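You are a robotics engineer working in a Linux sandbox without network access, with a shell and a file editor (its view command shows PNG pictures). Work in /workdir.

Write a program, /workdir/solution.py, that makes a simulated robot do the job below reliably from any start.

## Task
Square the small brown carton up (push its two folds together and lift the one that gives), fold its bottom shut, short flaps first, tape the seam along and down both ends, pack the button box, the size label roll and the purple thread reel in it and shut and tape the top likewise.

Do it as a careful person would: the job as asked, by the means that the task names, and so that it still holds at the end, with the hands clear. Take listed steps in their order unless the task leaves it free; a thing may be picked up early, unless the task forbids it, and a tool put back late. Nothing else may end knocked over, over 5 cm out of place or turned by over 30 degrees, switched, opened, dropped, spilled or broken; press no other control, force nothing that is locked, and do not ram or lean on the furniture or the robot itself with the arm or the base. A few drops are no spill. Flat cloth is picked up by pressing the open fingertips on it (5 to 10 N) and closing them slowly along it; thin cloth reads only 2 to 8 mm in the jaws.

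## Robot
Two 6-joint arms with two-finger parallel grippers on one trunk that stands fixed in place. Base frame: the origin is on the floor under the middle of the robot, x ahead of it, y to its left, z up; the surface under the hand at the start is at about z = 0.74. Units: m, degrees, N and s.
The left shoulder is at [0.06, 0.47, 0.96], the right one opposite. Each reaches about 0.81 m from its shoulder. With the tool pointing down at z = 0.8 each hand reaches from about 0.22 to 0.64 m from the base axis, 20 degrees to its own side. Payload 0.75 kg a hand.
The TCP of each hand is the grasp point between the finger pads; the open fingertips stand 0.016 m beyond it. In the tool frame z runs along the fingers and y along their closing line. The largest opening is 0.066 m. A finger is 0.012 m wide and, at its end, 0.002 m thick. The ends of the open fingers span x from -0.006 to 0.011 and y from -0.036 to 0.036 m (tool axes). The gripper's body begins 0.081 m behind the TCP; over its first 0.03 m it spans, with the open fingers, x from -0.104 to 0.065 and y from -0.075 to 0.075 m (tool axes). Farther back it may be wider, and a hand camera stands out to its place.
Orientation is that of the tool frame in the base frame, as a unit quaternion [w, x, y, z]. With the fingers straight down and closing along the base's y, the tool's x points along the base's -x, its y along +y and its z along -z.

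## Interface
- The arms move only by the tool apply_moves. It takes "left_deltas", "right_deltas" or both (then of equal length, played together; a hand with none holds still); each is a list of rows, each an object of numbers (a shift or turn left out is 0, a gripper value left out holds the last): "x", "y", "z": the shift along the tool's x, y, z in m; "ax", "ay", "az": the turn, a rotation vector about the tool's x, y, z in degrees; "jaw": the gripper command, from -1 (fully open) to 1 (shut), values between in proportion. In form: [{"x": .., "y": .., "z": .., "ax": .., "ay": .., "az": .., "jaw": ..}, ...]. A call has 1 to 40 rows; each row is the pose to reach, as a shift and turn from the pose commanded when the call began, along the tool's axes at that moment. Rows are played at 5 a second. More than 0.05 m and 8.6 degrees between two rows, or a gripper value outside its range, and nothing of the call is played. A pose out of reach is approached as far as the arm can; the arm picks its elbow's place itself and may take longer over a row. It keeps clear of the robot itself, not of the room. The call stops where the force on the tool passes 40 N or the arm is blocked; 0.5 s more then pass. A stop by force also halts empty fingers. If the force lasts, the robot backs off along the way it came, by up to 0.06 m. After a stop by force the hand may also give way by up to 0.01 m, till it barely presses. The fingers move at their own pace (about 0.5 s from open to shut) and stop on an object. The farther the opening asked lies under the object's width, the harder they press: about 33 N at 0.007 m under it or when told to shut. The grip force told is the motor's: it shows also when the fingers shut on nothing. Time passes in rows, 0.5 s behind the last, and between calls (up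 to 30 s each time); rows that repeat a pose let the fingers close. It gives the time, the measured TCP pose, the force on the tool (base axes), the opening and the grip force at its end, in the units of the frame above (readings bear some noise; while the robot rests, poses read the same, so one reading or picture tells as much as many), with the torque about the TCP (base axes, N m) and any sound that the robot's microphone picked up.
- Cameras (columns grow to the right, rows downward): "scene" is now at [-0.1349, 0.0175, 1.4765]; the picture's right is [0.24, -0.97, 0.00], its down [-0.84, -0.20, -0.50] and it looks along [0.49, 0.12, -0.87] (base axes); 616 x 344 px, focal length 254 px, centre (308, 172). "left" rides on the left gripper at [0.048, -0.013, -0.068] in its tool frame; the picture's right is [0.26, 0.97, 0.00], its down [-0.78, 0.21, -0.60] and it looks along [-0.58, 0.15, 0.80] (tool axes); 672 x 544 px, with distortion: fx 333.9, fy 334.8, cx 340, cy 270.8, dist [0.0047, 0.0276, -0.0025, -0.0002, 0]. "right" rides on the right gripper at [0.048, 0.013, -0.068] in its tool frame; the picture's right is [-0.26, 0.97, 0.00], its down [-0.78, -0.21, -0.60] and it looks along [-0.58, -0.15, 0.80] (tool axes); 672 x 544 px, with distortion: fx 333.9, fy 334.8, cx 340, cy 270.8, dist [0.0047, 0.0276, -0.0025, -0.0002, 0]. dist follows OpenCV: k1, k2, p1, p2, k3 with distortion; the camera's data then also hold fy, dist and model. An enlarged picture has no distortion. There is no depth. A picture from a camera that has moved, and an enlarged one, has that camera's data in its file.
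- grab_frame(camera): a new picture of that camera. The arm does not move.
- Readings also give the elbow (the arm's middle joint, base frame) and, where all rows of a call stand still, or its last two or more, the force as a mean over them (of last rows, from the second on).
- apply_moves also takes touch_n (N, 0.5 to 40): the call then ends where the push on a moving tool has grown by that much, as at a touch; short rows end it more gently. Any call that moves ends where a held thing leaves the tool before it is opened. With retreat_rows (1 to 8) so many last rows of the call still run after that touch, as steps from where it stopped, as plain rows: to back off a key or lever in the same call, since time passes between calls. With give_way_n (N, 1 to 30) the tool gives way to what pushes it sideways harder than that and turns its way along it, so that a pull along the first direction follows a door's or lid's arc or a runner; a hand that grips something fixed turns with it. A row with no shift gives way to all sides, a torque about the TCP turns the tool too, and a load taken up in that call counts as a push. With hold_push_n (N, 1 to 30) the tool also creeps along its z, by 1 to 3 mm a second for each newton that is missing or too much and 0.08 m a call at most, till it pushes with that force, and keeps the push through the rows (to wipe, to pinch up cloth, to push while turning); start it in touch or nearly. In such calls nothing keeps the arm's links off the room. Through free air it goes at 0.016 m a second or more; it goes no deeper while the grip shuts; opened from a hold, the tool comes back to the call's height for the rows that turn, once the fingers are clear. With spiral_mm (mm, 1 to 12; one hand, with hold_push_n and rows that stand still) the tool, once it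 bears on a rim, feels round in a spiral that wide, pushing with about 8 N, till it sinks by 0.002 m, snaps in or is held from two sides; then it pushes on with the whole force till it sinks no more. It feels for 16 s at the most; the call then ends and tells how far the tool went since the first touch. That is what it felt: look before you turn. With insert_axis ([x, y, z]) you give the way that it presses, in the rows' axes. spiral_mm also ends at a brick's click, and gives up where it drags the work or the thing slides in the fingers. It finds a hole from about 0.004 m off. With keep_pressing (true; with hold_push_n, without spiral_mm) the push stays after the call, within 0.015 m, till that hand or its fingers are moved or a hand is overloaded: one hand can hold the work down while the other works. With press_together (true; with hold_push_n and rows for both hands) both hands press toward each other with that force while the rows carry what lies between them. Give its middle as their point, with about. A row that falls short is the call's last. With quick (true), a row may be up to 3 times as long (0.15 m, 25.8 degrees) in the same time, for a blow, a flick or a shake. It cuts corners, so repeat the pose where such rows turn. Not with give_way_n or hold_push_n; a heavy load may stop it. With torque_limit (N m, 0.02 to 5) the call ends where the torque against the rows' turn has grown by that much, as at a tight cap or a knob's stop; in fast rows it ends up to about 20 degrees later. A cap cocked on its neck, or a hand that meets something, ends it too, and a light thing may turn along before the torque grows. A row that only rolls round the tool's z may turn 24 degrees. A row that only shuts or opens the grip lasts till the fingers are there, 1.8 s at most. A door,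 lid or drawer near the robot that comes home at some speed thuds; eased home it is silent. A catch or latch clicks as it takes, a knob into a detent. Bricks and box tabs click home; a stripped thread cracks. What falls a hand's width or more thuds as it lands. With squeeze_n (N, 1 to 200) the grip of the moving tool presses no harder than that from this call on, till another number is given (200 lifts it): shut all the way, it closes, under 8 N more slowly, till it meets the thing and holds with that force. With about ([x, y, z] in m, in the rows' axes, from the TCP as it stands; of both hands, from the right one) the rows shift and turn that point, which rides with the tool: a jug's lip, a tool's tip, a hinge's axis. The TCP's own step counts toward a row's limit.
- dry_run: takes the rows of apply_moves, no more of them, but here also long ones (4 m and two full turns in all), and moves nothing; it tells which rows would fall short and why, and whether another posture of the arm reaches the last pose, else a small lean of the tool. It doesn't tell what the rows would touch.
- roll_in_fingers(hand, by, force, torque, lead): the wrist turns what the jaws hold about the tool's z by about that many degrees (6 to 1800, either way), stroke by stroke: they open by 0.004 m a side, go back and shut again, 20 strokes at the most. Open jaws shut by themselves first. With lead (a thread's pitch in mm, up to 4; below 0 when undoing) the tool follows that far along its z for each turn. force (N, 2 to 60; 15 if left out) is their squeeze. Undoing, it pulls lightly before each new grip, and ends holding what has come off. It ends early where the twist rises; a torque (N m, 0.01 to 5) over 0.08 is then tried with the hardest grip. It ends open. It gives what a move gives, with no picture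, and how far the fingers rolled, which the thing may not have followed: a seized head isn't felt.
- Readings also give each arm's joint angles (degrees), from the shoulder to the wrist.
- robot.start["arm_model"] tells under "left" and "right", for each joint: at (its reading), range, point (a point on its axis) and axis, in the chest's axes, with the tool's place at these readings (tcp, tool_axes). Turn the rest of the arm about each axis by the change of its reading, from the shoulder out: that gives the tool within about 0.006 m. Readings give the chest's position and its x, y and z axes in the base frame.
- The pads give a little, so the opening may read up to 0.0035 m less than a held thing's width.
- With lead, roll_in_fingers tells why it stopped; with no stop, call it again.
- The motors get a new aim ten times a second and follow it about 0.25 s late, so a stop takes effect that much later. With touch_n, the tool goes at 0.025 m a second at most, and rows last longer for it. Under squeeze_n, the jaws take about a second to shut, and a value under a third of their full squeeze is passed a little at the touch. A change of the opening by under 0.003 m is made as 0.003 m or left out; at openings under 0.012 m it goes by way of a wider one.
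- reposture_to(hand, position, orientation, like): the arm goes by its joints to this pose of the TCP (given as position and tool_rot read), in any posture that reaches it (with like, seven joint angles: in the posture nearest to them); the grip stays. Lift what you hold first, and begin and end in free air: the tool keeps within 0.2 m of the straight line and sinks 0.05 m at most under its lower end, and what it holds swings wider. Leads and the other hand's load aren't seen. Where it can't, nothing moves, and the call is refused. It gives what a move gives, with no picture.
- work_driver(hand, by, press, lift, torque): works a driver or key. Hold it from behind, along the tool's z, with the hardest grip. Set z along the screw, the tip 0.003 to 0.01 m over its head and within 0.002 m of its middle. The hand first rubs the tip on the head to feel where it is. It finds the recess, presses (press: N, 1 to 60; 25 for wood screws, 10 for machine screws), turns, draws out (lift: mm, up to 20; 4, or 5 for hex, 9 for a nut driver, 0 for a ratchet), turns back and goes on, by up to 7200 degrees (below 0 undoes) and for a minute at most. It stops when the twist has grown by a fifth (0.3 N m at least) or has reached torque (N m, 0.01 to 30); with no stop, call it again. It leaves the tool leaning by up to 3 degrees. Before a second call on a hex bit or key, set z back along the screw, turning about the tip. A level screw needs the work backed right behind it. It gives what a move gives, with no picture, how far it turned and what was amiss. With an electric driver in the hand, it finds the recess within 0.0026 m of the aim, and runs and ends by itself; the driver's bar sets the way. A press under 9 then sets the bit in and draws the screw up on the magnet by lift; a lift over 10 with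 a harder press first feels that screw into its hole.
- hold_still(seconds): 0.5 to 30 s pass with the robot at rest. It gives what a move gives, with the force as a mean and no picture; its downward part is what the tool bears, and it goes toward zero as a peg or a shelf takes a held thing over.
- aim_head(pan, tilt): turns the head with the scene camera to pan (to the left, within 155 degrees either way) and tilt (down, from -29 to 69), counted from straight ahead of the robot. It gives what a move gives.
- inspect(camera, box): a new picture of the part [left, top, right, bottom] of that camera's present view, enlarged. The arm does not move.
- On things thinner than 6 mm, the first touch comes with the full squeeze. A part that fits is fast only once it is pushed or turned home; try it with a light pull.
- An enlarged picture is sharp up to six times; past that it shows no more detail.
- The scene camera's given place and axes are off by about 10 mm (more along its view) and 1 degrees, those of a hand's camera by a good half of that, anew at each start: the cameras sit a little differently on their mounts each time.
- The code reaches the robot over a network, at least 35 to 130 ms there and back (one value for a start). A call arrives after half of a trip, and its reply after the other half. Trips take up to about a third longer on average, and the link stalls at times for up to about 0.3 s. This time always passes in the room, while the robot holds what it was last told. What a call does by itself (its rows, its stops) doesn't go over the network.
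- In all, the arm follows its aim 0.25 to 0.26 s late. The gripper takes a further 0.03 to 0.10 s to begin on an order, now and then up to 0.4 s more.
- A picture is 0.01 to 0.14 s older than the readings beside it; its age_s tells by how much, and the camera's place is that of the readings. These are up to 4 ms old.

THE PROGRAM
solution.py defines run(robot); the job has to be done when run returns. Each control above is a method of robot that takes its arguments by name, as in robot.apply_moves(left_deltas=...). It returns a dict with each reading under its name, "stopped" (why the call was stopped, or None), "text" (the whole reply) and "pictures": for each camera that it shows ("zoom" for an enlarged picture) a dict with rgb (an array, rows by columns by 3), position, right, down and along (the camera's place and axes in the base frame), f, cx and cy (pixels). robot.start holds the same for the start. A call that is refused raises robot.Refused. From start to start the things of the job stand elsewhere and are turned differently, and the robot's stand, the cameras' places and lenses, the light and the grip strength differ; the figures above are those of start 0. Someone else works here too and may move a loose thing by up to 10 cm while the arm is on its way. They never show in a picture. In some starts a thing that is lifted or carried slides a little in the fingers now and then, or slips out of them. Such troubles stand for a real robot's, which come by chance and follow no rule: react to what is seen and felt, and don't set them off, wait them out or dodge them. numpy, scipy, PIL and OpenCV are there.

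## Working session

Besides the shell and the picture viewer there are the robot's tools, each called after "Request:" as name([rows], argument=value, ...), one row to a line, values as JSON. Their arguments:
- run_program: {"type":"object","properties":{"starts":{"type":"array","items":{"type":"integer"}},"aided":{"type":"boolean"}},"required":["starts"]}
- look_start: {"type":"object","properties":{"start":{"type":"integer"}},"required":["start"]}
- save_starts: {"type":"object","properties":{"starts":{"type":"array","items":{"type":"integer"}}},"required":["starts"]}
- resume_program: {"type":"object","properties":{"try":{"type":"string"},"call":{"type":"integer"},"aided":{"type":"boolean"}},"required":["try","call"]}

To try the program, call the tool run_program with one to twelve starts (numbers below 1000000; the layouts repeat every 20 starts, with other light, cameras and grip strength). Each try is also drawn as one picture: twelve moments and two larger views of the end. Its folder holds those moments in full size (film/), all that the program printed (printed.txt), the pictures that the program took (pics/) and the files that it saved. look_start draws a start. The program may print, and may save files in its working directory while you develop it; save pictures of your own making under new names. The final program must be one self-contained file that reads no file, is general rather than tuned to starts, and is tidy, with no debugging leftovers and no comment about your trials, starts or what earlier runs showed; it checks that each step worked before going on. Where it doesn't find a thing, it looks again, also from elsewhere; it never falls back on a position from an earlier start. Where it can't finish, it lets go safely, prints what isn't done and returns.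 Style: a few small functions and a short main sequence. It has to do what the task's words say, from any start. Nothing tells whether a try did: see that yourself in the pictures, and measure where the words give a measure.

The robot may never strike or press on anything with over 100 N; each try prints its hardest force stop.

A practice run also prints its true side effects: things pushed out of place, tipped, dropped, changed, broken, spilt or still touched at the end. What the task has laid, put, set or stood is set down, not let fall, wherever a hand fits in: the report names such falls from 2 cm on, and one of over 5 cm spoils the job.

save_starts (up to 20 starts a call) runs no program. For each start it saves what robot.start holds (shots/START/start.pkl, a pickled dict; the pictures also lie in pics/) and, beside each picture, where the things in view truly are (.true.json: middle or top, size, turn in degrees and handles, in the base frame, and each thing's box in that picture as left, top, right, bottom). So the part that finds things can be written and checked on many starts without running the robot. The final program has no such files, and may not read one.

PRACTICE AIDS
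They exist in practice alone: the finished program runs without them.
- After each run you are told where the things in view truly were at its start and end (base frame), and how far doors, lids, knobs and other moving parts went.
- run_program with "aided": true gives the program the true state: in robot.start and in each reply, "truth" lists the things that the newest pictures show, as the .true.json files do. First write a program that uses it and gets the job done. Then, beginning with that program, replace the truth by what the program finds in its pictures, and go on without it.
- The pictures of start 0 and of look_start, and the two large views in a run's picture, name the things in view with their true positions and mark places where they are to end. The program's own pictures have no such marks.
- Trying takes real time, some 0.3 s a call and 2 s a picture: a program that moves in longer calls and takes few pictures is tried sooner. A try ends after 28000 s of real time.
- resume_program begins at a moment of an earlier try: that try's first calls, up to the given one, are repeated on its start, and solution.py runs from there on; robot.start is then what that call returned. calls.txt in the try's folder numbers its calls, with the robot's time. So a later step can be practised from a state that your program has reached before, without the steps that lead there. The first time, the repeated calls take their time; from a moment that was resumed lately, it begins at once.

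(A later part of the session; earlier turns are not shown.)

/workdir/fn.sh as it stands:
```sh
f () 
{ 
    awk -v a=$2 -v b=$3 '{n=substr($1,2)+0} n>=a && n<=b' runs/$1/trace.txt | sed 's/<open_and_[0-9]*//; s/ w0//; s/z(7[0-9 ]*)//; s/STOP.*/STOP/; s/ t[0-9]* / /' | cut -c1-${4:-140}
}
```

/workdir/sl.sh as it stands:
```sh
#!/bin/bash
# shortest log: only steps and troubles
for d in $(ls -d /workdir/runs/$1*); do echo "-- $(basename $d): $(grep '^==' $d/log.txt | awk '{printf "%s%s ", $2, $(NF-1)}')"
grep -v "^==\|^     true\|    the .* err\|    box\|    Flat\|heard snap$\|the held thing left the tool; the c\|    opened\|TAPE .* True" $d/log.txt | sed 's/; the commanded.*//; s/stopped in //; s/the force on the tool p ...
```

Request:
run_program(starts=[150,151,152,153,154,155,156,157,158,159], aided=true)

```text
start 150: the program ran to its end; ended at 1563 s after 617 calls; force stops 0; side effects: none; picture: runs/110_start150/film.png
truly, at the start (base frame, m): small brown carton middle [0.377, -0.115, 0.742], turned -90.0 degrees; button box middle [0.303, 0.113, 0.756], turned 119.0 degrees; small brown carton inside top [0.335, -0.115, 0.808], turned -90.0 degrees; size label roll middle [0.464, 0.099, 0.755], turned 118.0 degrees; purple thread reel middle [0.543, 0.099, 0.769], turned 142.0 degrees; small brown carton left bottom flap middle [0.3, -0.085, 0.748], turned to 0.0 degrees (shut 90.0, open 0.0); small brown carton front bottom flap middle [0.296, -0.115, 0.742], turned to 0.0 degrees (shut 90.0, open 0.0); small brown carton left wall middle [0.377, -0.085, 0.748], turned to 2.0 degrees (shut 90.0, open 0.0); small brown carton back bottom flap middle [0.296, -0.245, 0.75], turned to 0.0 degrees (shut 90.0, open 0.0);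 small brown carton back wall middle [0.377, -0.245, 0.75], turned to 178.0 degrees (shut 90.0, open 0.0); small brown carton left top flap middle [0.454, -0.085, 0.748], turned to 0.0 degrees (shut 90.0, open 0.0); small brown carton front top flap middle [0.458, -0.115, 0.742], turned to 0.0 degrees (shut 90.0, open 0.0); small brown carton back top flap middle [0.458, -0.245, 0.75], turned to 0.0 degrees (shut 90.0, open 0.0); green thumb knob middle [0.349, 0.21, 0.757], turned -90.0 degrees; blue thumb knob middle [0.401, 0.21, 0.757], turned -90.0 degrees; tension spring middle [0.349, 0.26, 0.757], turned -90.0 degrees
truly, at the end (base frame, m): small brown carton middle [0.389, -0.06, 0.79], turned -35.0 degrees; button box middle [0.324, -0.083, 0.763], turned 58.0 degrees; small brown carton inside top [0.351, -0.115, 0.748], turned -35.0 degrees; size label roll middle [0.401, -0.105, 0.762], turned -3.0 degrees; purple thread reel middle [0.348, -0.134, 0.774], turned -56.0 degrees; tension spring middle [0.349, 0.26, 0.757], turned -90.0 degrees; eyelet bar middle [0.362, 0.44, 0.75], turned -88.0 degrees; red tape gun middle [0.427, -0.462, 0.769], turned 8.0 degrees; green thumb knob middle [0.349, 0.21, 0.757], turned -90.0 degrees; blue thumb knob middle [0.401, 0.21, 0.757], turned -90.0 degrees; tension spring middle [0.453, 0.26, 0.757], turned -90.0 degrees; yellow t-shirt middle [0.436, -0.707, 0.763], its own corners (two of the hem, then the upper outer ends) [[0.347, -0.727, 0.742], [0.417, -0.786, 0.755], [0.492, -0.795, 0.751], [0.401, -0.606, 0.741]], the middle of its top edge [0.543, -0.74, 0.754], 24% lying open; spring peg board middle [0.427, 0.235, 0.747], turned -90.0 degrees; yellow thumb knob middle [0.453, 0.21, 0.757], turned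 -90.0 degrees; tension spring middle [0.505, 0.26, 0.757], turned -90.0 degrees; red thumb knob middle [0.505, 0.21, 0.757], turned -90.0 degrees
truly, parts that move: small brown carton left bottom flap turns from 90 (shut) to 0 (open) degrees: 0 at the start, -1.4 to 144.8 on the way, 89.7 at the end; small brown carton front bottom flap turns from 90 (shut) to 0 (open) degrees: 0 at the start, -1.5 to 90.4 on the way, 90 at the end; small brown carton left wall turns from 90 (shut) to 0 (open) degrees: 2 at the start, 2 to 131.8 on the way, 88.1 at the end; small brown carton back bottom flap turns from 90 (shut) to 0 (open) degrees: 0 at the start, -1.9 to 90.4 on the way, 90 at the end; small brown carton back wall turns from 90 (shut) to 0 (open) degrees: 178 at the start, 48.2 to 178 on the way, 91.9 at the end; small brown carton left top flap turns from 90 (shut) to 0 (open) degrees: 0 at the start, -0.2 to 141.8 on the way, 90 at the end; small brown carton front top flap turns from 90 (shut) to 0 (open) degrees: 0 at the start, -2.2 to 90.4 on the way, 90.4 at the end; small brown carton back top flap turns from 90 (shut) to 0 (open) degrees: 0 at the start, -0.8 to 90.4 on the way, 90.1 at the end

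start 151: the program ran to its end; ended at 1528 s after 639 calls; force stops 0; side effects: none; picture: runs/110_start151/film.png
truly, at the start (base frame, m): small brown carton middle [0.477, -0.015, 0.742], turned -90.0 degrees; button box middle [0.45, 0.182, 0.756], turned -127.0 degrees; small brown carton inside top [0.435, -0.015, 0.808], turned -90.0 degrees; size label roll middle [0.542, 0.146, 0.755], turned 175.0 degrees; purple thread reel middle [0.683, 0.195, 0.769], turned 120.0 degrees; green thumb knob middle [0.449, 0.31, 0.757], turned -90.0 degrees; blue thumb knob middle [0.501, 0.31, 0.757], turned -90.0 degrees; tension spring middle [0.449, 0.36, 0.757], turned -90.0 degrees; small brown carton left bottom flap middle [0.4, 0.015, 0.748], turned to 0.0 degrees (shut 90.0, open 0.0); tension spring middle [0.501, 0.36, 0.757], turned -90.0 degrees; small brown carton left wall middle [0.477, 0.015, 0.748], turned to 2.0 degrees (shut 90.0, open 0.0); yellow thumb knob middle [0.553, 0.31, 0.757], turned -90.0 degrees; small brown carton back bottom flap middle [0.396, -0.145, 0.75], turned to 0.0 degrees (shut 90.0, open 0.0); small brown carton front bottom flap middle [0.396, -0.015, 0.742], turned to 0.0 degrees (shut 90.0, open 0.0); spring peg board middle [0.527, 0.335, 0.747], turned -90.0 degrees; tension spring middle [0.553, 0.36, 0.757], turned -90.0 degrees
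truly, at the end (base frame, m): small brown carton middle [0.461, -0.066, 0.79], turned -35.0 degrees; button box middle [0.403, -0.076, 0.763], turned -126.0 degrees; size label roll middle [0.475, -0.111, 0.762], turned -159.0 degrees; purple thread reel middle [0.41, -0.156, 0.774], turned -174.0 degrees; tension spring middle [0.449, 0.36, 0.757], turned -90.0 degrees; green thumb knob middle [0.449, 0.31, 0.757], turned -90.0 degrees; tension spring middle [0.501, 0.36, 0.757], turned -90.0 degrees; blue thumb knob middle [0.501, 0.31, 0.757], turned -90.0 degrees; yellow t-shirt middle [0.536, -0.607, 0.763], its own corners (two of the hem, then the upper outer ends) [[0.447, -0.627, 0.742], [0.517, -0.686, 0.755], [0.591, -0.695, 0.751], [0.501, -0.506, 0.741]], the middle of its top edge [0.643, -0.64, 0.754], 24% lying open; spring peg board middle [0.527, 0.335, 0.747], turned -90.0 degrees; eyelet bar middle [0.462, 0.54, 0.75], turned -88.0 degrees; tension spring middle [0.553, 0.36, 0.757], turned -90.0 degrees; yellow thumb knob middle [0.553, 0.31, 0.757], turned -90.0 degrees
truly, parts that move: small brown carton left bottom flap turns from 90 (shut) to 0 (open) degrees: 0 at the start, -1.1 to 141.8 on the way, 89.6 at the end; small brown carton left wall turns from 90 (shut) to 0 (open) degrees: 2 at the start, 2 to 132.6 on the way, 89.7 at the end; small brown carton back bottom flap turns from 90 (shut) to 0 (open) degrees: 0 at the start, -3.2 to 90.4 on the way, 90 at the end; small brown carton front bottom flap turns from 90 (shut) to 0 (open) degrees: 0 at the start, -0.9 to 90.4 on the way, 90 at the end; small brown carton right bottom flap turns from 90 (shut) to 0 (open) degrees: -0 at the start, -0.2 to 144 on the way, 89.6 at the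 end; small brown carton back wall turns from 90 (shut) to 0 (open) degrees: 178 at the start, 47.4 to 178 on the way, 90.3 at the end; small brown carton left top flap turns from 90 (shut) to 0 (open) degrees: 0 at the start, -0.6 to 140.3 on the way, 90 at the end; small brown carton front top flap turns from 90 (shut) to 0 (open) degrees: 0 at the start, -1.6 to 90.4 on the way, 90.4 at the end

start 152: the program ran to its end; ended at 1502 s after 597 calls; force stops 0; side effects: none; picture: runs/110_start152/film.png
truly, at the start (base frame, m): small brown carton middle [0.387, -0.248, 0.742], turned -98.0 degrees; button box middle [0.328, 0.02, 0.756], turned -165.0 degrees; small brown carton inside top [0.346, -0.243, 0.808], turned -98.0 degrees; size label roll middle [0.367, -0.063, 0.755], turned 95.0 degrees; purple thread reel middle [0.52, -0.057, 0.769], turned -29.0 degrees; small brown carton back wall middle [0.369, -0.377, 0.75], turned to 178.0 degrees (shut 90.0, open 0.0); small brown carton back top flap middle [0.45, -0.388, 0.75], turned to 0.0 degrees (shut 90.0, open 0.0); small brown carton back bottom flap middle [0.289, -0.366, 0.75], turned to 0.0 degrees (shut 90.0, open 0.0); green thumb knob middle [0.399, 0.11, 0.757], turned -90.0 degrees; small brown carton left wall middle [0.391, -0.219, 0.748], turned to 2.0 degrees (shut 90.0, open 0.0); small brown carton front top flap middle [0.468, -0.26, 0.742], turned to 0.0 degrees (shut 90.0, open 0.0); small brown carton left bottom flap middle [0.315, -0.208, 0.748], turned to 0.0 degrees (shut 90.0, open 0.0); small brown carton front bottom flap middle [0.307, -0.237, 0.742], turned to 0.0 degrees (shut 90.0, open 0.0); small brown carton left top flap middle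 [0.468, -0.229, 0.748], turned to 0.0 degrees (shut 90.0, open 0.0); blue thumb knob middle [0.451, 0.11, 0.757], turned -90.0 degrees; red tape gun middle [0.462, -0.558, 0.769], turned 5.0 degrees
truly, at the end (base frame, m): small brown carton middle [0.426, -0.083, 0.79], turned -34.0 degrees; button box middle [0.367, -0.101, 0.763], turned -128.0 degrees; size label roll middle [0.436, -0.137, 0.762], turned 140.0 degrees; purple thread reel middle [0.384, -0.167, 0.774], turned 128.0 degrees; eyelet bar middle [0.412, 0.34, 0.75], turned -88.0 degrees; red tape gun middle [0.467, -0.561, 0.769], turned 5.0 degrees; tension spring middle [0.451, 0.16, 0.757], turned -90.0 degrees; green thumb knob middle [0.399, 0.11, 0.757], turned -90.0 degrees; disc peg board middle [0.477, 0.545, 0.753], turned -90.0 degrees; blue thumb knob middle [0.451, 0.11, 0.757], turned -90.0 degrees; tension spring middle [0.503, 0.16, 0.757], turned -90.0 degrees
truly, parts that move: small brown carton back wall turns from 90 (shut) to 0 (open) degrees: 178 at the start, 46.3 to 178 on the way, 92.3 at the end; small brown carton back top flap turns from 90 (shut) to 0 (open) degrees: 0 at the start, -1.8 to 90.4 on the way, 89.5 at the end; small brown carton back bottom flap turns from 90 (shut) to 0 (open) degrees: 0 at the start, -2.7 to 90.4 on the way, 90 at the end; small brown carton left wall turns from 90 (shut) to 0 (open) degrees: 2 at the start, 2 to 133.7 on the way, 87.7 at the end; small brown carton front top flap turns from 90 (shut) to 0 (open) degrees: 0 at the start, -2.5 to 90.4 on the way, 90.4 at the end; small brown carton left bottom flap turns from 90 (shut) to 0 (open) degrees: 0 at the start, -1.3 to 142.4 on the way, 89.7 at the end; small brown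 carton front bottom flap turns from 90 (shut) to 0 (open) degrees: 0 at the start, -1.5 to 90.4 on the way, 90 at the end; small brown carton left top flap turns from 90 (shut) to 0 (open) degrees: 0 at the start, -0.6 to 145.1 on the way, 90 at the end

start 153: the program ran to its end; ended at 291 s after 181 calls; force stops 5, the hardest at 47 N; side effects: none; picture: runs/110_start153/film.png
truly, at the start (base frame, m): small brown carton middle [0.361, -0.241, 0.742], turned -73.0 degrees; button box middle [0.572, 0.003, 0.756], turned -18.0 degrees; small brown carton inside top [0.321, -0.253, 0.808], turned -73.0 degrees; size label roll middle [0.294, -0.04, 0.755], turned -21.0 degrees; purple thread reel middle [0.391, -0.043, 0.769], turned -178.0 degrees; green thumb knob middle [0.349, 0.11, 0.757], turned -90.0 degrees; blue thumb knob middle [0.401, 0.11, 0.757], turned -90.0 degrees; yellow thumb knob middle [0.453, 0.11, 0.757], turned -90.0 degrees; tension spring middle [0.349, 0.16, 0.757], turned -90.0 degrees; small brown carton back wall middle [0.4, -0.365, 0.75], turned to 178.0 degrees (shut 90.0, open 0.0); small brown carton back bottom flap middle [0.322, -0.389, 0.75], turned to 0.0 degrees (shut 90.0, open 0.0); tension spring middle [0.401, 0.16, 0.757], turned -90.0 degrees; spring peg board middle [0.427, 0.135, 0.747], turned -90.0 degrees; tension spring middle [0.453, 0.16, 0.757], turned -90.0 degrees; red thumb knob middle [0.505, 0.11, 0.757], turned -90.0 degrees; small brown carton back top flap middle [0.478, -0.341, 0.75], turned to 0.0 degrees (shut 90.0, open 0.0)
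truly, at the end (base frame, m): small brown carton middle [0.369, -0.238, 0.742], turned -74.0 degrees; button box middle [0.572, 0.003, 0.756], turned -18.0 degrees; small brown carton inside top [0.328, -0.249, 0.808], turned -74.0 degrees; size label roll middle [0.424, -0.025, 0.755], turned -100.0 degrees; purple thread reel middle [0.325, 0.004, 0.769], turned 81.0 degrees; eyelet bar middle [0.362, 0.34, 0.75], turned -88.0 degrees; red tape gun middle [0.404, -0.568, 0.769], turned 10.0 degrees; small brown carton right bottom flap middle [0.338, -0.413, 0.744], turned to 0.0 degrees (shut 90.0, open 0.0); small brown carton back bottom flap middle [0.326, -0.385, 0.75], turned to 0.0 degrees (shut 90.0, open 0.0); tension spring middle [0.349, 0.16, 0.757], turned -90.0 degrees; small brown carton right wall middle [0.413, -0.392, 0.744], turned to 2.0 degrees (shut 90.0, open 0.0); tension spring middle [0.401, 0.16, 0.757], turned -90.0 degrees; small brown carton back wall middle [0.404, -0.363, 0.75], turned to 178.0 degrees (shut 90.0, open 0.0); green thumb knob middle [0.349, 0.11, 0.757], turned -90.0 degrees; disc peg board middle [0.427, 0.545, 0.753], turned -90.0 degrees; tension spring middle [0.453, 0.16, 0.757], turned -90.0 degrees
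truly, parts that move: small brown carton back wall turns from 90 (shut) to 0 (open) degrees: 178 at the start, 178 to 178 on the way, 178 at the end; small brown carton back bottom flap turns from 90 (shut) to 0 (open) degrees: 0 at the start, 0 to 0 on the way, 0 at the end; small brown carton back top flap turns from 90 (shut) to 0 (open) degrees: 0 at the start, 0 to 0 on the way, 0 at the end; small brown carton front bottom flap turns from 90 (shut) to 0 (open) degrees: 0 at the start, 0 to 0.1 on the way, 0.1 at the end; small brown carton left wall turns from 90 (shut) to 0 (open) degrees: 2 at the start, 2 to 2 on the way, 2 at the end; small brown carton left bottom flap turns from 90 (shut) to 0 (open) degrees: 0 at the start, 0 to 0 on the way, 0 at the end; small brown carton front top flap turns from 90 (shut) to 0 (open) degrees: 0 at the start, 0 to 0.1 on the way, 0.1 at the end; small brown carton left top flap turns from 90 (shut) to 0 (open) degrees: 0 at the start, 0 to 0 on the way, 0 at the end

start 154: the program ran to its end; ended at 1447 s after 566 calls; force stops 0; side effects: none; picture: runs/110_start154/film.png
truly, at the start (base frame, m): small brown carton middle [0.404, -0.177, 0.742], turned -103.0 degrees; button box middle [0.343, 0.044, 0.756], turned -17.0 degrees; small brown carton inside top [0.363, -0.167, 0.808], turned -103.0 degrees; size label roll middle [0.458, 0.054, 0.755], turned -153.0 degrees; purple thread reel middle [0.453, -0.02, 0.769], turned -180.0 degrees; small brown carton back wall middle [0.375, -0.304, 0.75], turned to 178.0 degrees (shut 90.0, open 0.0); small brown carton back bottom flap middle [0.295, -0.285, 0.75], turned to 0.0 degrees (shut 90.0, open 0.0); small brown carton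 back top flap middle [0.454, -0.322, 0.75], turned to 0.0 degrees (shut 90.0, open 0.0); small brown carton front bottom flap middle [0.325, -0.159, 0.742], turned to 0.0 degrees (shut 90.0, open 0.0); green thumb knob middle [0.399, 0.16, 0.757], turned -90.0 degrees; small brown carton left wall middle [0.411, -0.148, 0.748], turned to 2.0 degrees (shut 90.0, open 0.0); small brown carton left bottom flap middle [0.335, -0.13, 0.748], turned to 0.0 degrees (shut 90.0, open 0.0); small brown carton front top flap middle [0.483, -0.195, 0.742], turned to 0.0 degrees (shut 90.0, open 0.0); blue thumb knob middle [0.451, 0.16, 0.757], turned -90.0 degrees; tension spring middle [0.399, 0.21, 0.757], turned -90.0 degrees; small brown carton left top flap middle [0.486, -0.165, 0.748], turned to 0.0 degrees (shut 90.0, open 0.0)
truly, at the end (base frame, m): small brown carton middle [0.422, -0.113, 0.79], turned -37.0 degrees; button box middle [0.363, -0.121, 0.763], turned 49.0 degrees; small brown carton inside top [0.382, -0.166, 0.748], turned -37.0 degrees; size label roll middle [0.418, -0.16, 0.761], turned 180.0 degrees; purple thread reel middle [0.368, -0.199, 0.772], turned -42.0 degrees; eyelet bar middle [0.412, 0.39, 0.75], turned -88.0 degrees; tension spring middle [0.399, 0.21, 0.757], turned -90.0 degrees; tension spring middle [0.451, 0.21, 0.757], turned -90.0 degrees; green thumb knob middle [0.399, 0.16, 0.757], turned -90.0 degrees; red tape gun middle [0.516, -0.547, 0.769], turned -9.0 degrees; blue thumb knob middle [0.451, 0.16, 0.757], turned -90.0 degrees; tension spring middle [0.503, 0.21, 0.757], turned -90.0 degrees; small brown carton back top flap middle [0.363, -0.194, 0.838], turned to 90.0 degrees (shut 90.0, open 0.0); spring peg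 board middle [0.477, 0.185, 0.747], turned -90.0 degrees; small brown carton back wall middle [0.343, -0.22, 0.79], turned to 91.1 degrees (shut 90.0, open 0.0); small brown carton right top flap middle [0.433, -0.205, 0.834], turned to 90.0 degrees (shut 90.0, open 0.0)
truly, parts that move: small brown carton back wall turns from 90 (shut) to 0 (open) degrees: 178 at the start, 46.6 to 178 on the way, 91.1 at the end; small brown carton back bottom flap turns from 90 (shut) to 0 (open) degrees: 0 at the start, -1.7 to 90.4 on the way, 90 at the end; small brown carton back top flap turns from 90 (shut) to 0 (open) degrees: 0 at the start, -0.7 to 90.4 on the way, 90 at the end; small brown carton front bottom flap turns from 90 (shut) to 0 (open) degrees: 0 at the start, -1.4 to 90.4 on the way, 90 at the end; small brown carton left wall turns from 90 (shut) to 0 (open) degrees: 2 at the start, 2 to 133.4 on the way, 88.9 at the end; small brown carton left bottom flap turns from 90 (shut) to 0 (open) degrees: 0 at the start, -0.8 to 143.8 on the way, 89.6 at the end; small brown carton front top flap turns from 90 (shut) to 0 (open) degrees: 0 at the start, -1.6 to 90.4 on the way, 90.4 at the end; small brown carton left top flap turns from 90 (shut) to 0 (open) degrees: 0 at the start, 0 to 144.9 on the way, 90 at the end

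start 155: the program ran to its end; ended at 1502 s after 604 calls; force stops 0; side effects: none; picture: runs/110_start155/film.png
truly, at the start (base frame, m): small brown carton middle [0.343, -0.107, 0.742], turned -102.0 degrees; button box middle [0.306, 0.078, 0.756], turned 87.0 degrees; small brown carton inside top [0.302, -0.098, 0.808], turned -102.0 degrees; size label roll middle [0.432, 0.062, 0.755], turned -145.0 degrees; purple thread reel middle [0.486, 0.164, 0.769], turned 69.0 degrees; green thumb knob middle [0.349, 0.26, 0.757], turned -90.0 degrees; blue thumb knob middle [0.401, 0.26, 0.757], turned -90.0 degrees; tension spring middle [0.349, 0.31, 0.757], turned -90.0 degrees; yellow thumb knob middle [0.453, 0.26, 0.757], turned -90.0 degrees; small brown carton back wall middle [0.316, -0.234, 0.75], turned to 178.0 degrees (shut 90.0, open 0.0); tension spring middle [0.401, 0.31, 0.757], turned -90.0 degrees; small brown carton back bottom flap middle [0.237, -0.217, 0.75], turned to 0.0 degrees (shut 90.0, open 0.0); spring peg board middle [0.427, 0.285, 0.747], turned -90.0 degrees; small brown carton left wall middle [0.35, -0.077, 0.748], turned to 2.0 degrees (shut 90.0, open 0.0); small brown carton front bottom flap middle [0.264, -0.09, 0.742], turned to 0.0 degrees (shut 90.0, open 0.0); small brown carton left bottom flap middle [0.274, -0.061, 0.748], turned to 0.0 degrees (shut 90.0, open 0.0)
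truly, at the end (base frame, m): small brown carton middle [0.342, -0.193, 0.79], turned 147.0 degrees; button box middle [0.35, -0.099, 0.763], turned 56.0 degrees; size label roll middle [0.424, -0.13, 0.762], turned -163.0 degrees; purple thread reel middle [0.365, -0.169, 0.772], turned 111.0 degrees; tension spring middle [0.349, 0.31, 0.757], turned -90.0 degrees; green thumb knob middle [0.349, 0.26, 0.757], turned -90.0 degrees; tension spring middle [0.401, 0.31, 0.757], turned -90.0 degrees; blue thumb knob middle [0.401, 0.26, 0.757], turned -90.0 degrees; eyelet bar middle [0.362, 0.49, 0.75], turned -88.0 degrees; tension spring middle [0.453, 0.31, 0.757], turned -90.0 degrees; yellow t-shirt middle [0.436, -0.657, 0.763], its own corners (two of the hem, then the upper outer ends) [[0.347, -0.677, 0.742], [0.417, -0.736, 0.755], [0.491, -0.745, 0.751], [0.401, -0.556, 0.741]], the middle of its top edge [0.543, -0.69, 0.754], 24% lying open; spring peg board middle [0.427, 0.285, 0.747], turned -90.0 degrees; yellow thumb knob middle [0.453, 0.26, 0.757], turned -90.0 degrees; tension spring middle [0.505, 0.31, 0.757], turned -90.0 degrees; red thumb knob middle [0.505, 0.26, 0.757], turned -90.0 degrees; red tape gun middle [0.529, -0.435, 0.769], turned 0.0 degrees
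truly, parts that move: small brown carton back wall turns from 90 (shut) to 0 (open) degrees: 178 at the start, 46.8 to 178 on the way, 91.3 at the end; small brown carton back bottom flap turns from 90 (shut) to 0 (open) degrees: 0 at the start, -1.4 to 90.4 on the way, 90 at the end; small brown carton left wall turns from 90 (shut) to 0 (open) degrees: 2 at the start, 2 to 133.2 on the way, 88.7 at the end; small brown carton front bottom flap turns from 90 (shut) to 0 (open) degrees: 0 at the start, -1 to 90.4 on the way, 90 at the end; small brown carton left bottom flap turns from 90 (shut) to 0 (open) degrees: 0 at the start, -1.4 to 141.4 on the way, 89.7 at the end; small brown carton back top flap turns from 90 (shut) to 0 (open) degrees: 0 at the start, -2.3 to 90.4 on the way, 90.4 at the end; small brown carton left top flap turns from 90 (shut) to 0 (open) degrees: 0 at the start, -1.1 to 142.5 on the way, 90 at the end; small brown carton front top flap turns from 90 (shut) to 0 (open) degrees: 0 at the start, -0.8 to 90.4 on the way, 90.2 at the end

start 156: the program ran to its end; ended at 1580 s after 622 calls; force stops 0; side effects: none; picture: runs/110_start156/film.png
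truly, at the start (base frame, m): small brown carton middle [0.361, -0.127, 0.742], turned -87.0 degrees; button box middle [0.302, 0.139, 0.756], turned -161.0 degrees; small brown carton inside top [0.319, -0.128, 0.808], turned -87.0 degrees; size label roll middle [0.324, 0.035, 0.755], turned 93.0 degrees; purple thread reel middle [0.397, 0.042, 0.769], turned -80.0 degrees; small brown carton back wall middle [0.367, -0.256, 0.75], turned to 178.0 degrees (shut 90.0, open 0.0); small brown carton back top flap middle [0.448, -0.253, 0.75], turned to 0.0 degrees (shut 90.0, open 0.0); small brown carton back bottom flap middle [0.285, -0.26, 0.75], turned to 0.0 degrees (shut 90.0, open 0.0); small brown carton front top flap middle [0.442, -0.123, 0.742], turned to 0.0 degrees (shut 90.0, open 0.0); green thumb knob middle [0.349, 0.21, 0.757], turned -90.0 degrees; red tape gun middle [0.437, -0.471, 0.769], turned 10.0 degrees; carton leaflet middle [0.638, -0.153, 0.873], turned -92.0 degrees; small brown carton left wall middle [0.36, -0.096, 0.748], turned to 2.0 degrees (shut 90.0, open 0.0); blue thumb knob middle [0.401, 0.21, 0.757], turned -90.0 degrees; small brown carton left top flap middle [0.437, -0.093, 0.748], turned to 0.0 degrees (shut 90.0, open 0.0); small brown carton front bottom flap middle [0.28, -0.13, 0.742], turned to 0.0 degrees (shut 90.0, open 0.0)
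truly, at the end (base frame, m): small brown carton middle [0.333, -0.208, 0.79], turned 147.0 degrees; button box middle [0.345, -0.107, 0.763], turned 57.0 degrees; small brown carton inside top [0.37, -0.152, 0.748], turned 147.0 degrees; size label roll middle [0.416, -0.142, 0.762], turned 176.0 degrees; purple thread reel middle [0.354, -0.191, 0.774], turned 63.0 degrees; tension spring middle [0.349, 0.26, 0.757], turned -90.0 degrees; eyelet bar middle [0.362, 0.44, 0.75], turned -88.0 degrees; tension spring middle [0.401, 0.26, 0.757], turned -90.0 degrees; green thumb knob middle [0.349, 0.21, 0.757], turned -90.0 degrees; red tape gun middle [0.445, -0.476, 0.769], turned 10.0 degrees; blue thumb knob middle [0.401, 0.21, 0.757], turned -90.0 degrees; tension spring middle [0.453, 0.26, 0.757], turned -90.0 degrees; spring peg board middle [0.427, 0.235, 0.747], turned -90.0 degrees; yellow t-shirt middle [0.436, -0.708, 0.763], its own corners (two of the hem, then the upper outer ends) [[0.347, -0.727, 0.742], [0.417, -0.786, 0.755], [0.491, -0.795, 0.75], [0.401, -0.606, 0.741]], the middle of its top edge [0.543, -0.74, 0.754], 24% lying open; yellow thumb knob middle [0.453, 0.21, 0.757], turned -90.0 degrees; red thumb knob middle [0.505, 0.21, 0.757], turned -90.0 degrees
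truly, parts that move: small brown carton back wall turns from 90 (shut) to 0 (open) degrees: 178 at the start, 47.4 to 178 on the way, 92.9 at the end; small brown carton back top flap turns from 90 (shut) to 0 (open) degrees: 0 at the start, -1.4 to 90.4 on the way, 90.4 at the end; small brown carton back bottom flap turns from 90 (shut) to 0 (open) degrees: 0 at the start, -1.2 to 90.4 on the way, 90 at the end; small brown carton front top flap turns from 90 (shut) to 0 (open) degrees: 0 at the start, -2.7 to 90.4 on the way, 90.2 at the end; small brown carton left wall turns from 90 (shut) to 0 (open) degrees: 2 at the start, 2 to 132.6 on the way, 87.1 at the end; small brown carton left top flap turns from 90 (shut) to 0 (open) degrees: 0 at the start, -0.7 to 144.2 on the way, 90.1 at the end; small brown carton front bottom flap turns from 90 (shut) to 0 (open) degrees: 0 at the start, -0.9 to 90.4 on the way, 90 at the end; small brown carton left bottom flap turns from 90 (shut) to 0 (open) degrees: 0 at the start, -2.6 to 146.2 on the way, 89.6 at the end

start 157: the program ran to its end; ended at 1587 s after 628 calls; force stops 0; side effects: none; picture: runs/110_start157/film.png
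truly, at the start (base frame, m): small brown carton middle [0.471, -0.099, 0.742], turned -100.0 degrees; button box middle [0.361, 0.068, 0.756], turned -80.0 degrees; small brown carton inside top [0.429, -0.091, 0.808], turned -100.0 degrees; size label roll middle [0.539, 0.069, 0.755], turned 62.0 degrees; purple thread reel middle [0.444, 0.061, 0.769], turned 21.0 degrees; small brown carton back bottom flap middle [0.368, -0.213, 0.75], turned to 0.0 degrees (shut 90.0, open 0.0); small brown carton back wall middle [0.448, -0.227, 0.75], turned to 178.0 degrees (shut 90.0, open 0.0); small brown carton front bottom flap middle [0.391, -0.085, 0.742], turned to 0.0 degrees (shut 90.0, open 0.0); small brown carton left bottom flap middle [0.4, -0.056, 0.748], turned to 0.0 degrees (shut 90.0, open 0.0); green thumb knob middle [0.399, 0.21, 0.757], turned -90.0 degrees; small brown carton left wall middle [0.476, -0.069, 0.748], turned to 2.0 degrees (shut 90.0, open 0.0); blue thumb knob middle [0.451, 0.21, 0.757], turned -90.0 degrees; tension spring middle [0.399, 0.26, 0.757], turned -90.0 degrees; small brown carton back top flap middle [0.528, -0.241, 0.75], turned to 0.0 degrees (shut 90.0, open 0.0); tension spring middle [0.451, 0.26, 0.757], turned -90.0 degrees; small brown carton front top flap middle [0.551, -0.113, 0.742], turned to 0.0 degrees (shut 90.0, open 0.0)
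truly, at the end (base frame, m): small brown carton middle [0.437, -0.06, 0.79], turned -32.0 degrees; button box middle [0.374, -0.081, 0.763], turned -122.0 degrees; small brown carton inside top [0.402, -0.116, 0.748], turned -32.0 degrees; size label roll middle [0.435, -0.106, 0.761], turned 137.0 degrees; purple thread reel middle [0.393, -0.149, 0.774], turned -118.0 degrees; tension spring middle [0.399, 0.26, 0.757], turned -90.0 degrees; eyelet bar middle [0.412, 0.44, 0.75], turned -88.0 degrees; green thumb knob middle [0.399, 0.21, 0.757], turned -90.0 degrees; tension spring middle [0.451, 0.26, 0.757], turned -90.0 degrees; blue thumb knob middle [0.451, 0.21, 0.757], turned -90.0 degrees; tension spring middle [0.503, 0.26, 0.757], turned -90.0 degrees; spring peg board middle [0.477, 0.235, 0.747], turned -90.0 degrees; yellow t-shirt middle [0.486, -0.707, 0.763], its own corners (two of the hem, then the upper outer ends) [[0.397, -0.727, 0.742], [0.467, -0.786, 0.755], [0.541, -0.795, 0.751], [0.451, -0.606, 0.741]], the middle of its top edge [0.593, -0.74, 0.754], 24% lying open; yellow thumb knob middle [0.503, 0.21, 0.757], turned -90.0 degrees; red tape gun middle [0.543, -0.495, 0.769], turned 9.0 degrees; tension spring middle [0.555, 0.26, 0.757], turned -90.0 degrees
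truly, parts that move: small brown carton back bottom flap turns from 90 (shut) to 0 (open) degrees: 0 at the start, -3.7 to 90.4 on the way, 90 at the end; small brown carton back wall turns from 90 (shut) to 0 (open) degrees: 178 at the start, 45.7 to 178 on the way, 91.4 at the end; small brown carton front bottom flap turns from 90 (shut) to 0 (open) degrees: 0 at the start, -1 to 90.4 on the way, 90 at the end; small brown carton left bottom flap turns from 90 (shut) to 0 (open) degrees: 0 at the start, -1.3 to 144.9 on the way, 89.7 at the end; small brown carton left wall turns from 90 (shut) to 0 (open) degrees: 2 at the start, 2 to 134.3 on the way, 88.6 at the end; small brown carton back top flap turns from 90 (shut) to 0 (open) degrees: 0 at the start, -1.9 to 90.4 on the way, 89.8 at the end; small brown carton front top flap turns from 90 (shut) to 0 (open) degrees: 0 at the start, -1.7 to 90.4 on the way, 90.4 at the end; small brown carton right bottom flap turns from 90 (shut) to 0 (open) degrees: -0 at the start, -0 to 144.3 on the way, 89.6 at the end

start 158: the program ran to its end; ended at 1542 s after 616 calls; force stops 0; side effects: none; picture: runs/110_start158/film.png
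truly, at the start (base frame, m): small brown carton middle [0.418, -0.084, 0.742], turned -91.0 degrees; button box middle [0.326, 0.103, 0.756], turned -91.0 degrees; small brown carton inside top [0.375, -0.083, 0.808], turned -91.0 degrees; size label roll middle [0.444, 0.068, 0.755], turned -90.0 degrees; purple thread reel middle [0.444, 0.143, 0.769], turned 35.0 degrees; green thumb knob middle [0.399, 0.26, 0.757], turned -90.0 degrees; blue thumb knob middle [0.451, 0.26, 0.757], turned -90.0 degrees; small brown carton left bottom flap middle [0.341, -0.053, 0.748], turned to 0.0 degrees (shut 90.0, open 0.0); small brown carton front bottom flap middle [0.336, -0.083, 0.742], turned to 0.0 degrees (shut 90.0, open 0.0); tension spring middle [0.399, 0.31, 0.757], turned -90.0 degrees; small brown carton back bottom flap middle [0.334, -0.213, 0.75], turned to 0.0 degrees (shut 90.0, open 0.0); small brown carton left wall middle [0.418, -0.054, 0.748], turned to 2.0 degrees (shut 90.0, open 0.0); yellow thumb knob middle [0.503, 0.26, 0.757], turned -90.0 degrees; spring peg board middle [0.477, 0.285, 0.747], turned -90.0 degrees; small brown carton back wall middle [0.416, -0.214, 0.75], turned to 178.0 degrees (shut 90.0, open 0.0); small brown carton left top flap middle [0.495, -0.055, 0.748], turned to 0.0 degrees (shut 90.0, open 0.0)
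truly, at the end (base frame, m): small brown carton middle [0.429, -0.061, 0.79], turned -34.0 degrees; button box middle [0.363, -0.078, 0.763], turned -124.0 degrees; small brown carton inside top [0.392, -0.117, 0.748], turned -34.0 degrees; size label roll middle [0.433, -0.096, 0.761], turned -86.0 degrees; purple thread reel middle [0.377, -0.158, 0.772], turned -130.0 degrees; tension spring middle [0.399, 0.31, 0.757], turned -90.0 degrees; green thumb knob middle [0.399, 0.26, 0.757], turned -90.0 degrees; eyelet bar middle [0.412, 0.49, 0.75], turned -88.0 degrees; blue thumb knob middle [0.451, 0.26, 0.757], turned -90.0 degrees; red tape gun middle [0.45, -0.434, 0.769], turned 15.0 degrees; yellow t-shirt middle [0.486, -0.657, 0.763], its own corners (two of the hem, then the upper outer ends) [[0.397, -0.677, 0.742], [0.467, -0.736, 0.755], [0.541, -0.745, 0.751], [0.451, -0.556, 0.741]], the middle of its top edge [0.593, -0.69, 0.754], 24% lying open; spring peg board middle [0.477, 0.285, 0.747], turned -90.0 degrees; tension spring middle [0.503, 0.31, 0.757], turned -90.0 degrees; yellow thumb knob middle [0.503, 0.26, 0.757], turned -90.0 degrees; tension spring middle [0.555, 0.31, 0.757], turned -90.0 degrees; red thumb knob middle [0.555, 0.26, 0.757], turned -90.0 degrees
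truly, parts that move: small brown carton left bottom flap turns from 90 (shut) to 0 (open) degrees: 0 at the start, -1.3 to 143.5 on the way, 89.6 at the end; small brown carton front bottom flap turns from 90 (shut) to 0 (open) degrees: 0 at the start, -1.5 to 90.4 on the way, 90 at the end; small brown carton back bottom flap turns from 90 (shut) to 0 (open) degrees: 0 at the start, -4.4 to 90.4 on the way, 90 at the end; small brown carton left wall turns from 90 (shut) to 0 (open) degrees: 2 at the start, 2 to 132.8 on the way, 88 at the end; small brown carton back wall turns from 90 (shut) to 0 (open) degrees: 178 at the start, 47.2 to 178 on the way, 92 at the end; small brown carton left top flap turns from 90 (shut) to 0 (open) degrees: 0 at the start, -0.9 to 141.4 on the way, 90 at the end; small brown carton back top flap turns from 90 (shut) to 0 (open) degrees: 0 at the start, -0.7 to 90.4 on the way, 90 at the end; small brown carton right bottom flap turns from 90 (shut) to 0 (open) degrees: -0 at the start, -0 to 144 on the way, 89.6 at the end

start 159: the program ran to its end; ended at 1657 s after 685 calls; force stops 0; side effects: none; picture: runs/110_start159/film.png
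truly, at the start (base frame, m): small brown carton middle [0.477, -0.015, 0.742], turned -90.0 degrees; button box middle [0.383, 0.146, 0.756], turned 47.0 degrees; small brown carton inside top [0.435, -0.015, 0.808], turned -90.0 degrees; size label roll middle [0.491, 0.146, 0.755], turned 104.0 degrees; purple thread reel middle [0.589, 0.133, 0.769], turned -42.0 degrees; small brown carton back bottom flap middle [0.396, -0.145, 0.75], turned to 0.0 degrees (shut 90.0, open 0.0); small brown carton front bottom flap middle [0.396, -0.015, 0.742], turned to 0.0 degrees (shut 90.0, open 0.0); small brown carton left bottom flap middle [0.4, 0.015, 0.748], turned to 0.0 degrees (shut 90.0, open 0.0); small brown carton back wall middle [0.477, -0.145, 0.75], turned to 178.0 degrees (shut 90.0, open 0.0); small brown carton left wall middle [0.477, 0.015, 0.748], turned to 2.0 degrees (shut 90.0, open 0.0); disc peg board middle [0.527, 0.745, 0.753], turned -90.0 degrees; small brown carton back top flap middle [0.558, -0.145, 0.75], turned to 0.0 degrees (shut 90.0, open 0.0); eyelet bar middle [0.462, 0.54, 0.75], turned -88.0 degrees; small brown carton front top flap middle [0.558, -0.015, 0.742], turned to 0.0 degrees (shut 90.0, open 0.0); small brown carton left top flap middle [0.554, 0.015, 0.748], turned to 0.0 degrees (shut 90.0, open 0.0); guide bridge middle [0.432, 0.975, 0.748], turned -87.0 degrees
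truly, at the end (base frame, m): small brown carton middle [0.442, -0.054, 0.79], turned -35.0 degrees; green thumb knob middle [0.449, 0.31, 0.757], turned -90.0 degrees; blue thumb knob middle [0.501, 0.31, 0.757], turned -90.0 degrees; eyelet bar middle [0.462, 0.54, 0.75], turned -88.0 degrees; yellow t-shirt middle [0.536, -0.607, 0.763], its own corners (two of the hem, then the upper outer ends) [[0.447, -0.627, 0.742], [0.517, -0.686, 0.755], [0.591, -0.695, 0.751], [0.501, -0.506, 0.741]], the middle of its top edge [0.643, -0.64, 0.754], 24% lying open; spring peg board middle [0.527, 0.335, 0.747], turned -90.0 degrees; yellow thumb knob middle [0.553, 0.31, 0.757], turned -90.0 degrees
truly, parts that move: small brown carton back bottom flap turns from 90 (shut) to 0 (open) degrees: 0 at the start, -4 to 90.4 on the way, 90 at the end; small brown carton front bottom flap turns from 90 (shut) to 0 (open) degrees: 0 at the start, -1.5 to 90.4 on the way, 90 at the end; small brown carton left bottom flap turns from 90 (shut) to 0 (open) degrees: 0 at the start, -0.3 to 137.9 on the way, 89.7 at the end; small brown carton back wall turns from 90 (shut) to 0 (open) degrees: 178 at the start, 45.3 to 178 on the way, 92.9 at the end; small brown carton left wall turns from 90 (shut) to 0 (open) degrees: 2 at the start, 2 to 134.7 on the way, 87.1 at the end; small brown carton back top flap turns from 90 (shut) to 0 (open) degrees: 0 at the start, -2.9 to 90.4 on the way, 90 at the end; small brown carton front top flap turns from 90 (shut) to 0 (open) degrees: 0 at the start, -1.4 to 90.4 on the way, 90.4 at the end; small brown carton left top flap turns from 90 (shut) to 0 (open) degrees: 0 at the start, -0.8 to 142.3 on the way, 90 at the end
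```

```bash
cd /workdir; ./sl.sh 110 | grep -v "GRIP True\|snap, rip$"; python3 t/passes.py 110 | grep -v " ok$"; python3 t/lateral.py 110 | head -6 | cut -c1-150; sed -n '/^== 2/,$p' runs/110_start153/log.txt | cut -c1-140 | head -50
```

```text
-- 110_start150: 0#0 1#8 2#39 3#47 4#48 5#115 6#133 7#192 8#230 9#306 10#307 11#322 12#449 13#495 14#536 15#610 16#611 end#616 
    cal 9 8 (-3 -5 -3) [ 0.3  0.7 -2.5] L [-0.  -0.4  0.8  0.7 -2.3  0. ] R [-1.7 -0.2  0.8  1.5  0.9  0. ]
    drag
    MOVED the thread reel
  #419 DROPPED the thread reel is not where it was
  #441 SHORT right hand : row 1 (row 1: joint 6 at its end (1 is at the shoulder); short by 0.008 m and 2.0 degrees)
-- 110_start151: 0#0 1#8 2#39 3#47 4#48 5#98 6#118 7#180 8#205 9#278 10#279 11#293 12#467 13#515 14#556 15#632 16#633 end#638 
    cal 8 6 (-15 2 12) [-0.6  0.5 -0.5] L [ 0.7  0.1  0.3 -2.3 -0.5  0. ] R [-1.5 -0.2  0.5  2.1  1.   0. ]
-- 110_start152: 0#0 1#7 2#38 3#46 4#73 5#142 6#158 7#211 8#239 9#316 10#317 11#333 12#425 13#487 14#514 15#590 16#591 end#596 
    cal 8 9 (14 0 6) [ 0.1 -0.2  0.2] L [ 1.3  0.1 -0.5 -4.8 -1.8  0. ] R [ 0.1  0.1  0.3 -1.5 -2.5  0. ]
    drag
-- 110_start153: 0#0 1#7 2#38 3#47 4#91 
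    cal 8 9 (3 1 -5) [-0.7 -0.3  0.3] L [-0.6 -0.3  0.9 -0.6  0.1  0. ] R [-0.   0.2  0.7  0.8 -3.   0. ]
  #102 STOP row 5 (right hand): force at 40 N 
    drag
  #120 STOP row 6 (right hand): force at 40 N 
    drag
  #138 STOP row 5 (right hand): force at 42 N 
    drag
  #157 STOP row 5 (right hand): force at 43 N 
    drag
  #174 STOP row 5 (right hand): force at 47 N 
    drag
FAILED Failed('the carton could not be brought into reach') drag_into_reach:970 < open_and_stand:1065 < run_steps:1795
-- 110_start154: 0#0 1#7 2#38 3#46 4#47 5#115 6#132 7#189 8#216 9#296 10#297 11#311 12#400 13#454 14#481 15#559 16#560 end#565 
    cal 6 8 (4 -1 -8) [-0.1 -0.4 -0.4] L [-1.5 -0.3  0.4  1.9  0.6  0. ] R [ 0.3 -0.2  0.3 -1.6 -0.8  0. ]
    drag
-- 110_start155: 0#0 1#8 2#39 3#47 4#48 5#117 6#135 7#191 8#231 9#306 10#307 11#323 12#437 13#481 14#521 15#597 16#598 end#603 
    cal 9 9 (7 14 2) [-0.5 -0.4 -0.2] L [ 1.4  0.2 -0.1 -5.2  0.8  0. ] R [-1.1 -0.1 -0.1  2.1  0.8  0. ]
    drag
-- 110_start156: 0#0 1#7 2#38 3#46 4#47 5#116 6#135 7#193 8#230 9#306 10#307 11#321 12#439 13#482 14#509 15#615 16#616 end#621 
    cal 9 8 (5 1 -4) [-0.2  0.4  0.6] L [-0.4 -0.3  0.2  0.4 -0.5  0. ] R [-1.1 -0.6  0.6  1.1  0.4  0. ]
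    drag
  #522 DROPPED something slipped out of the fingers
-- 110_start157: 0#0 1#8 2#39 3#47 4#48 5#117 6#136 7#194 8#236 9#317 10#318 11#332 12#453 13#504 14#544 15#621 16#622 end#627 
    cal 9 8 (-11 -2 2) [ 1.7 -0.7 -0.5] L [-0.9 -0.3 -0.1 -0.1  2.4  0. ] R [ 0.4 -0.2  0.2 -0.9 -1.4  0. ]
    drag
-- 110_start158: 0#0 1#8 2#39 3#47 4#48 5#122 6#141 7#198 8#238 9#315 10#316 11#330 12#444 13#494 14#533 15#609 16#610 end#615 
    cal 9 9 (4 0 1) [0.5 0.6 0.1] L [-1.3 -0.1  0.5  2.4 -0.6  0. ] R [-1.1 -0.2  0.6  1.  -0.6  0. ]
    drag
-- 110_start159: 0#0 1#8 2#39 3#47 4#48 5#101 6#121 7#177 8#220 9#297 10#298 11#312 12#499 13#560 14#600 15#678 16#679 end#684 
    cal 9 6 (21 -7 4) [ 0.7 -0.4  0.8] L [-0.  -0.1  0.5 -1.4 -1.   0. ] R [-0.9  0.1  0.6  0.6 -1.2  0. ]
wall0 wall1 edge top0 top1 top2 top3 near0 near1
-30 -13 3 mean [-0.7 -0.3 -2.3 -3.  -4.3 -4.3 -5.3 -6.3 -2.3] sd [2.1 2.4 0.5 2.9 1.7 3.3 1.2 0.5 4.5] est [ 2.   3.3  1.3  5.7  5.7  7.7 11.  15.3 16
-12 -8 5 mean [2.2 2.8 3.8 6.8 8.  7.6 5.8 7.2 8. ] sd [2.7 1.7 2.3 1.2 1.7 2.8 3.7 3.1 5.1] est [ 0.6  1.  -0.2  1.6  5.4  6.6  7.2 14.2 17.2]
-7 -5 6 mean [-0.7  0.5  2.2  3.7  3.7  3.2  1.   2.5  1.7] sd [1.6 1.5 4.2 2.6 3.7 3.8 3.2 4.4 4.4] est [-2.7 -1.3 -3.5  1.   3.   5.5  6.5 13.3 15.2
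-4 10 4 mean [-2.  -1.5 -0.8  3.  -0.5 -2.5 -1.  -6.  -8. ] sd [2.3 1.5 4.1 2.9 2.5 3.9 4.3 3.2 4.1] est [-5.8 -5.2 -8.  -0.2 -3.  -1.8  4.2  7.   8. 
all min [ -6.  -4.  -5.  -7.  -6.  -9.  -8. -10. -15.] max [ 5.  5. 10.  8. 10. 11. 12. 12. 14.]
== 2 find_everything #38 t=48
    Flat (363 -237) yaw -72.1 err (2 4) 0.9
    the tape gun (325 -596) 10 err (10 5)
    the button box (571 8) 163 err (-1 5)
    the thread reel (391 -39) 362 err (0 4)
    the label roll (294 -38) 360 err (0 2)
     true (361 -241 742) yaw -73.0 tilt 0 z [0.74, 0.743];baw=178.0 lw=2.0
== 3 make_room #47 t=51
    Flat (364 -236) yaw -72.3 err (3 5) 0.7
    the thread reel (325 7) 86 err (0 3)
    the label roll (423 -21) 347 err (-1 4)
     true (361 -241 742) yaw -73.0 tilt 0 z [0.74, 0.743];baw=178.0 lw=2.0
== 4 open_and_stand #91 t=139
    Flat (363 -237) yaw -72.1 err (2 4) 0.9
  #102 STOP stopped in row 5 (right hand): the force on the tool passed its limit at 40 N (the readings are from after the stop); th
    drag
    Flat (364 -236) yaw -72.5 err (1 4) 0.5
  #120 STOP stopped in row 6 (right hand): the force on the tool passed its limit at 40 N (the readings are from after the stop); th
    drag
    Flat (368 -234) yaw -73.2 err (1 5) 0.8
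  #138 STOP stopped in row 5 (right hand): the force on the tool passed its limit at 42 N (the readings are from after the stop); th
    drag
    Flat (369 -234) yaw -73.3 err (2 4) 0.7
  #157 STOP stopped in row 5 (right hand): the force on the tool passed its limit at 43 N (the readings are from after the stop); th
    drag
    Flat (370 -233) yaw -72.8 err (1 5) 1.2
  #174 STOP stopped in row 5 (right hand): the force on the tool passed its limit at 47 N (the readings are from after the stop); th
    drag
FAILED Failed('the carton could not be brought into reach') drag_into_reach:970 < open_and_stand:1065 < run_steps:1795
     true (369 -238 742) yaw -74.0 tilt 0 z [0.74, 0.743];baw=178.0 lw=2.0
```

```bash
cd /workdir && . ./fn.sh; f 110_start153 92 124 120; echo; grep -n "drag\|feel" runs/108_start93/trace.txt | cut -d: -f2- | sed 's/ t[0-9]* / /' | cut -c1-110 | head -14
```

```text
#92 look396<see_flat880
#93 travel350<drag947 |R (378 -295 816) e(-3 -1 -4) F(-6 -3 3) w66
#94 drag948<drag_into968 |R (377 -296 762) e(-4 -2 -3) F(2 0 4) w66
#95 settle338<drag949 |R (381 -294 764) e(-1 0 -1) F(-7 -4 2) w66
#96 feel236<drag950 |R (382 -293 757) e(1 0 -1) F(0 0 3) w66
#97 feel236<drag950 |R (382 -293 754) e(0 1 -1) F(1 0 3) w66
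#98 feel236<drag950 |R (381 -294 750) e(-1 0 -1) F(2 1 6) w66 || (361 -241 742) y-73 t0  
#99 feel236<drag950 |R (381 -294 750) e(-1 0 3) F(-4 -2 14) w66
#100 feel236<drag950 |R (381 -294 750) e(0 0 6) F(-9 -4 23) w66
#101 feel239<drag950 |R (381 -294 750) e(-1 0 0) F(0 1 -3) w66
#102 drag952<drag_into968 |R (382 -293 750) e(-50 -63 12) F(4 2 2) w66 || (363 -240 742) y-73 t0   STOP
#103 drag954<drag_into968 |R (431 -230 751) e(-2 0 1) F(-7 -6 2) w66
#104 drag954<drag_into968 |R (432 -229 751) e(-2 1 1) F(-8 -3 3) w66
#105 drag955<drag_into968 |R (431 -230 780) e(-2 -1 0) F(1 0 -5) w66
#106 park355<drag956 |R (429 -230 920) e(-3 -2 0) F(2 1 -5) w66
#107 travel350<park356 |R (270 -543 1059) e(0 -3 -1) F(4 -2 4) w66
#108 park360<drag956
#109 look396<see_flat880
#110 travel350<drag947 |R (381 -294 818) e(-2 -1 -2) F(-3 -2 3) w66
#111 drag948<drag_into968 |R (378 -295 762) e(-4 -2 -3) F(1 0 4) w66
#112 settle338<drag949 |R (382 -293 763) e(-1 0 -2) F(-4 -1 2) w66
#113 settle338<drag949 |R (383 -292 766) e(1 1 1) F(0 1 -6) w66
#114 feel236<drag950 |R (384 -292 760) e(2 1 2) F(0 1 4) w66
#115 feel236<drag950 |R (384 -292 756) e(2 1 1) F(0 2 4) w66
#116 feel236<drag950 |R (381 -293 751) e(-1 0 0) F(0 1 4) w66
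#117 feel236<drag950 |R (382 -293 750) e(0 0 3) F(-1 1 8) w66
#118 feel236<drag950 |R (382 -293 750) e(0 0 6) F(-4 -1 16) w66
#119 feel239<drag950 |R (381 -293 751) e(-1 0 1) F(3 2 -5) w66
#120 drag952<drag_into968 |R (386 -292 750) e(-47 -62 15) F(4 2 1) w66 || (367 -239 742) y-74 t0   STOP
#121 drag954<drag_into968 |R (431 -231 752) e(-2 -1 1) F(-7 -5 3) w66
#122 drag954<drag_into968 |R (432 -230 752) e(-2 -1 2) F(-8 -6 3) w66
#123 drag955<drag_into968 |R (429 -232 780) e(-3 -2 0) F(8 4 -5) w66
#124 park355<drag956 |R (428 -232 920) e(-4 -2 0) F(1 1 -4) w66

#101 travel350<drag946 |R (383 -297 817) e(-3 -1 -3) F(-5 -3 2) w66
#102 drag947<drag_into967 |R (383 -298 762) e(-3 -2 -3) F(1 1 4) w66
#103 settle338<drag948 |R (385 -296 763) e(-1 0 -2) F(-4 -3 2) w66
#104 settle338<drag948 |R (387 -295 766) e(1 1 1) F(1 2 -5) w66
#105 feel236<drag949 |R (387 -295 760) e(1 1 2) F(0 0 4) w66
#106 feel236<drag949 |R (386 -296 754) e(0 0 0) F(0 1 3) w66
#107 feel236<drag949 |R (386 -296 753) e(0 0 2) F(-4 -2 8) w66
#108 feel236<drag949 |R (386 -296 753) e(0 0 5) F(-5 -1 18) w66
#109 feel239<drag949 |R (386 -296 753) e(0 0 0) F(7 4 -4) w66
#110 drag951<drag_into967 |R (441 -237 752) e(7 -7 12) F(-11 -12 21) w65 || (432 -181 742) y-88 t0 z(740 743) 
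#111 drag953<drag_into967 |R (440 -234 753) e(13 -11 12) F(8 -3 10) w66 || (430 -177 742) y-88 t0 z(740 744) 
#112 drag953<drag_into967 |R (436 -228 753) e(16 -9 12) F(10 -1 9) w66 || (426 -172 742) y-88 t0 z(740 744) 
#113 drag954<drag_into967 |R (435 -229 777) e(-1 -1 -3) F(0 1 -5) w66 || (423 -169 742) y-88 t0 z(740 743) 
#114 park355<drag955 |R (439 -229 915) e(2 -1 -5) F(1 0 -5) w66
```

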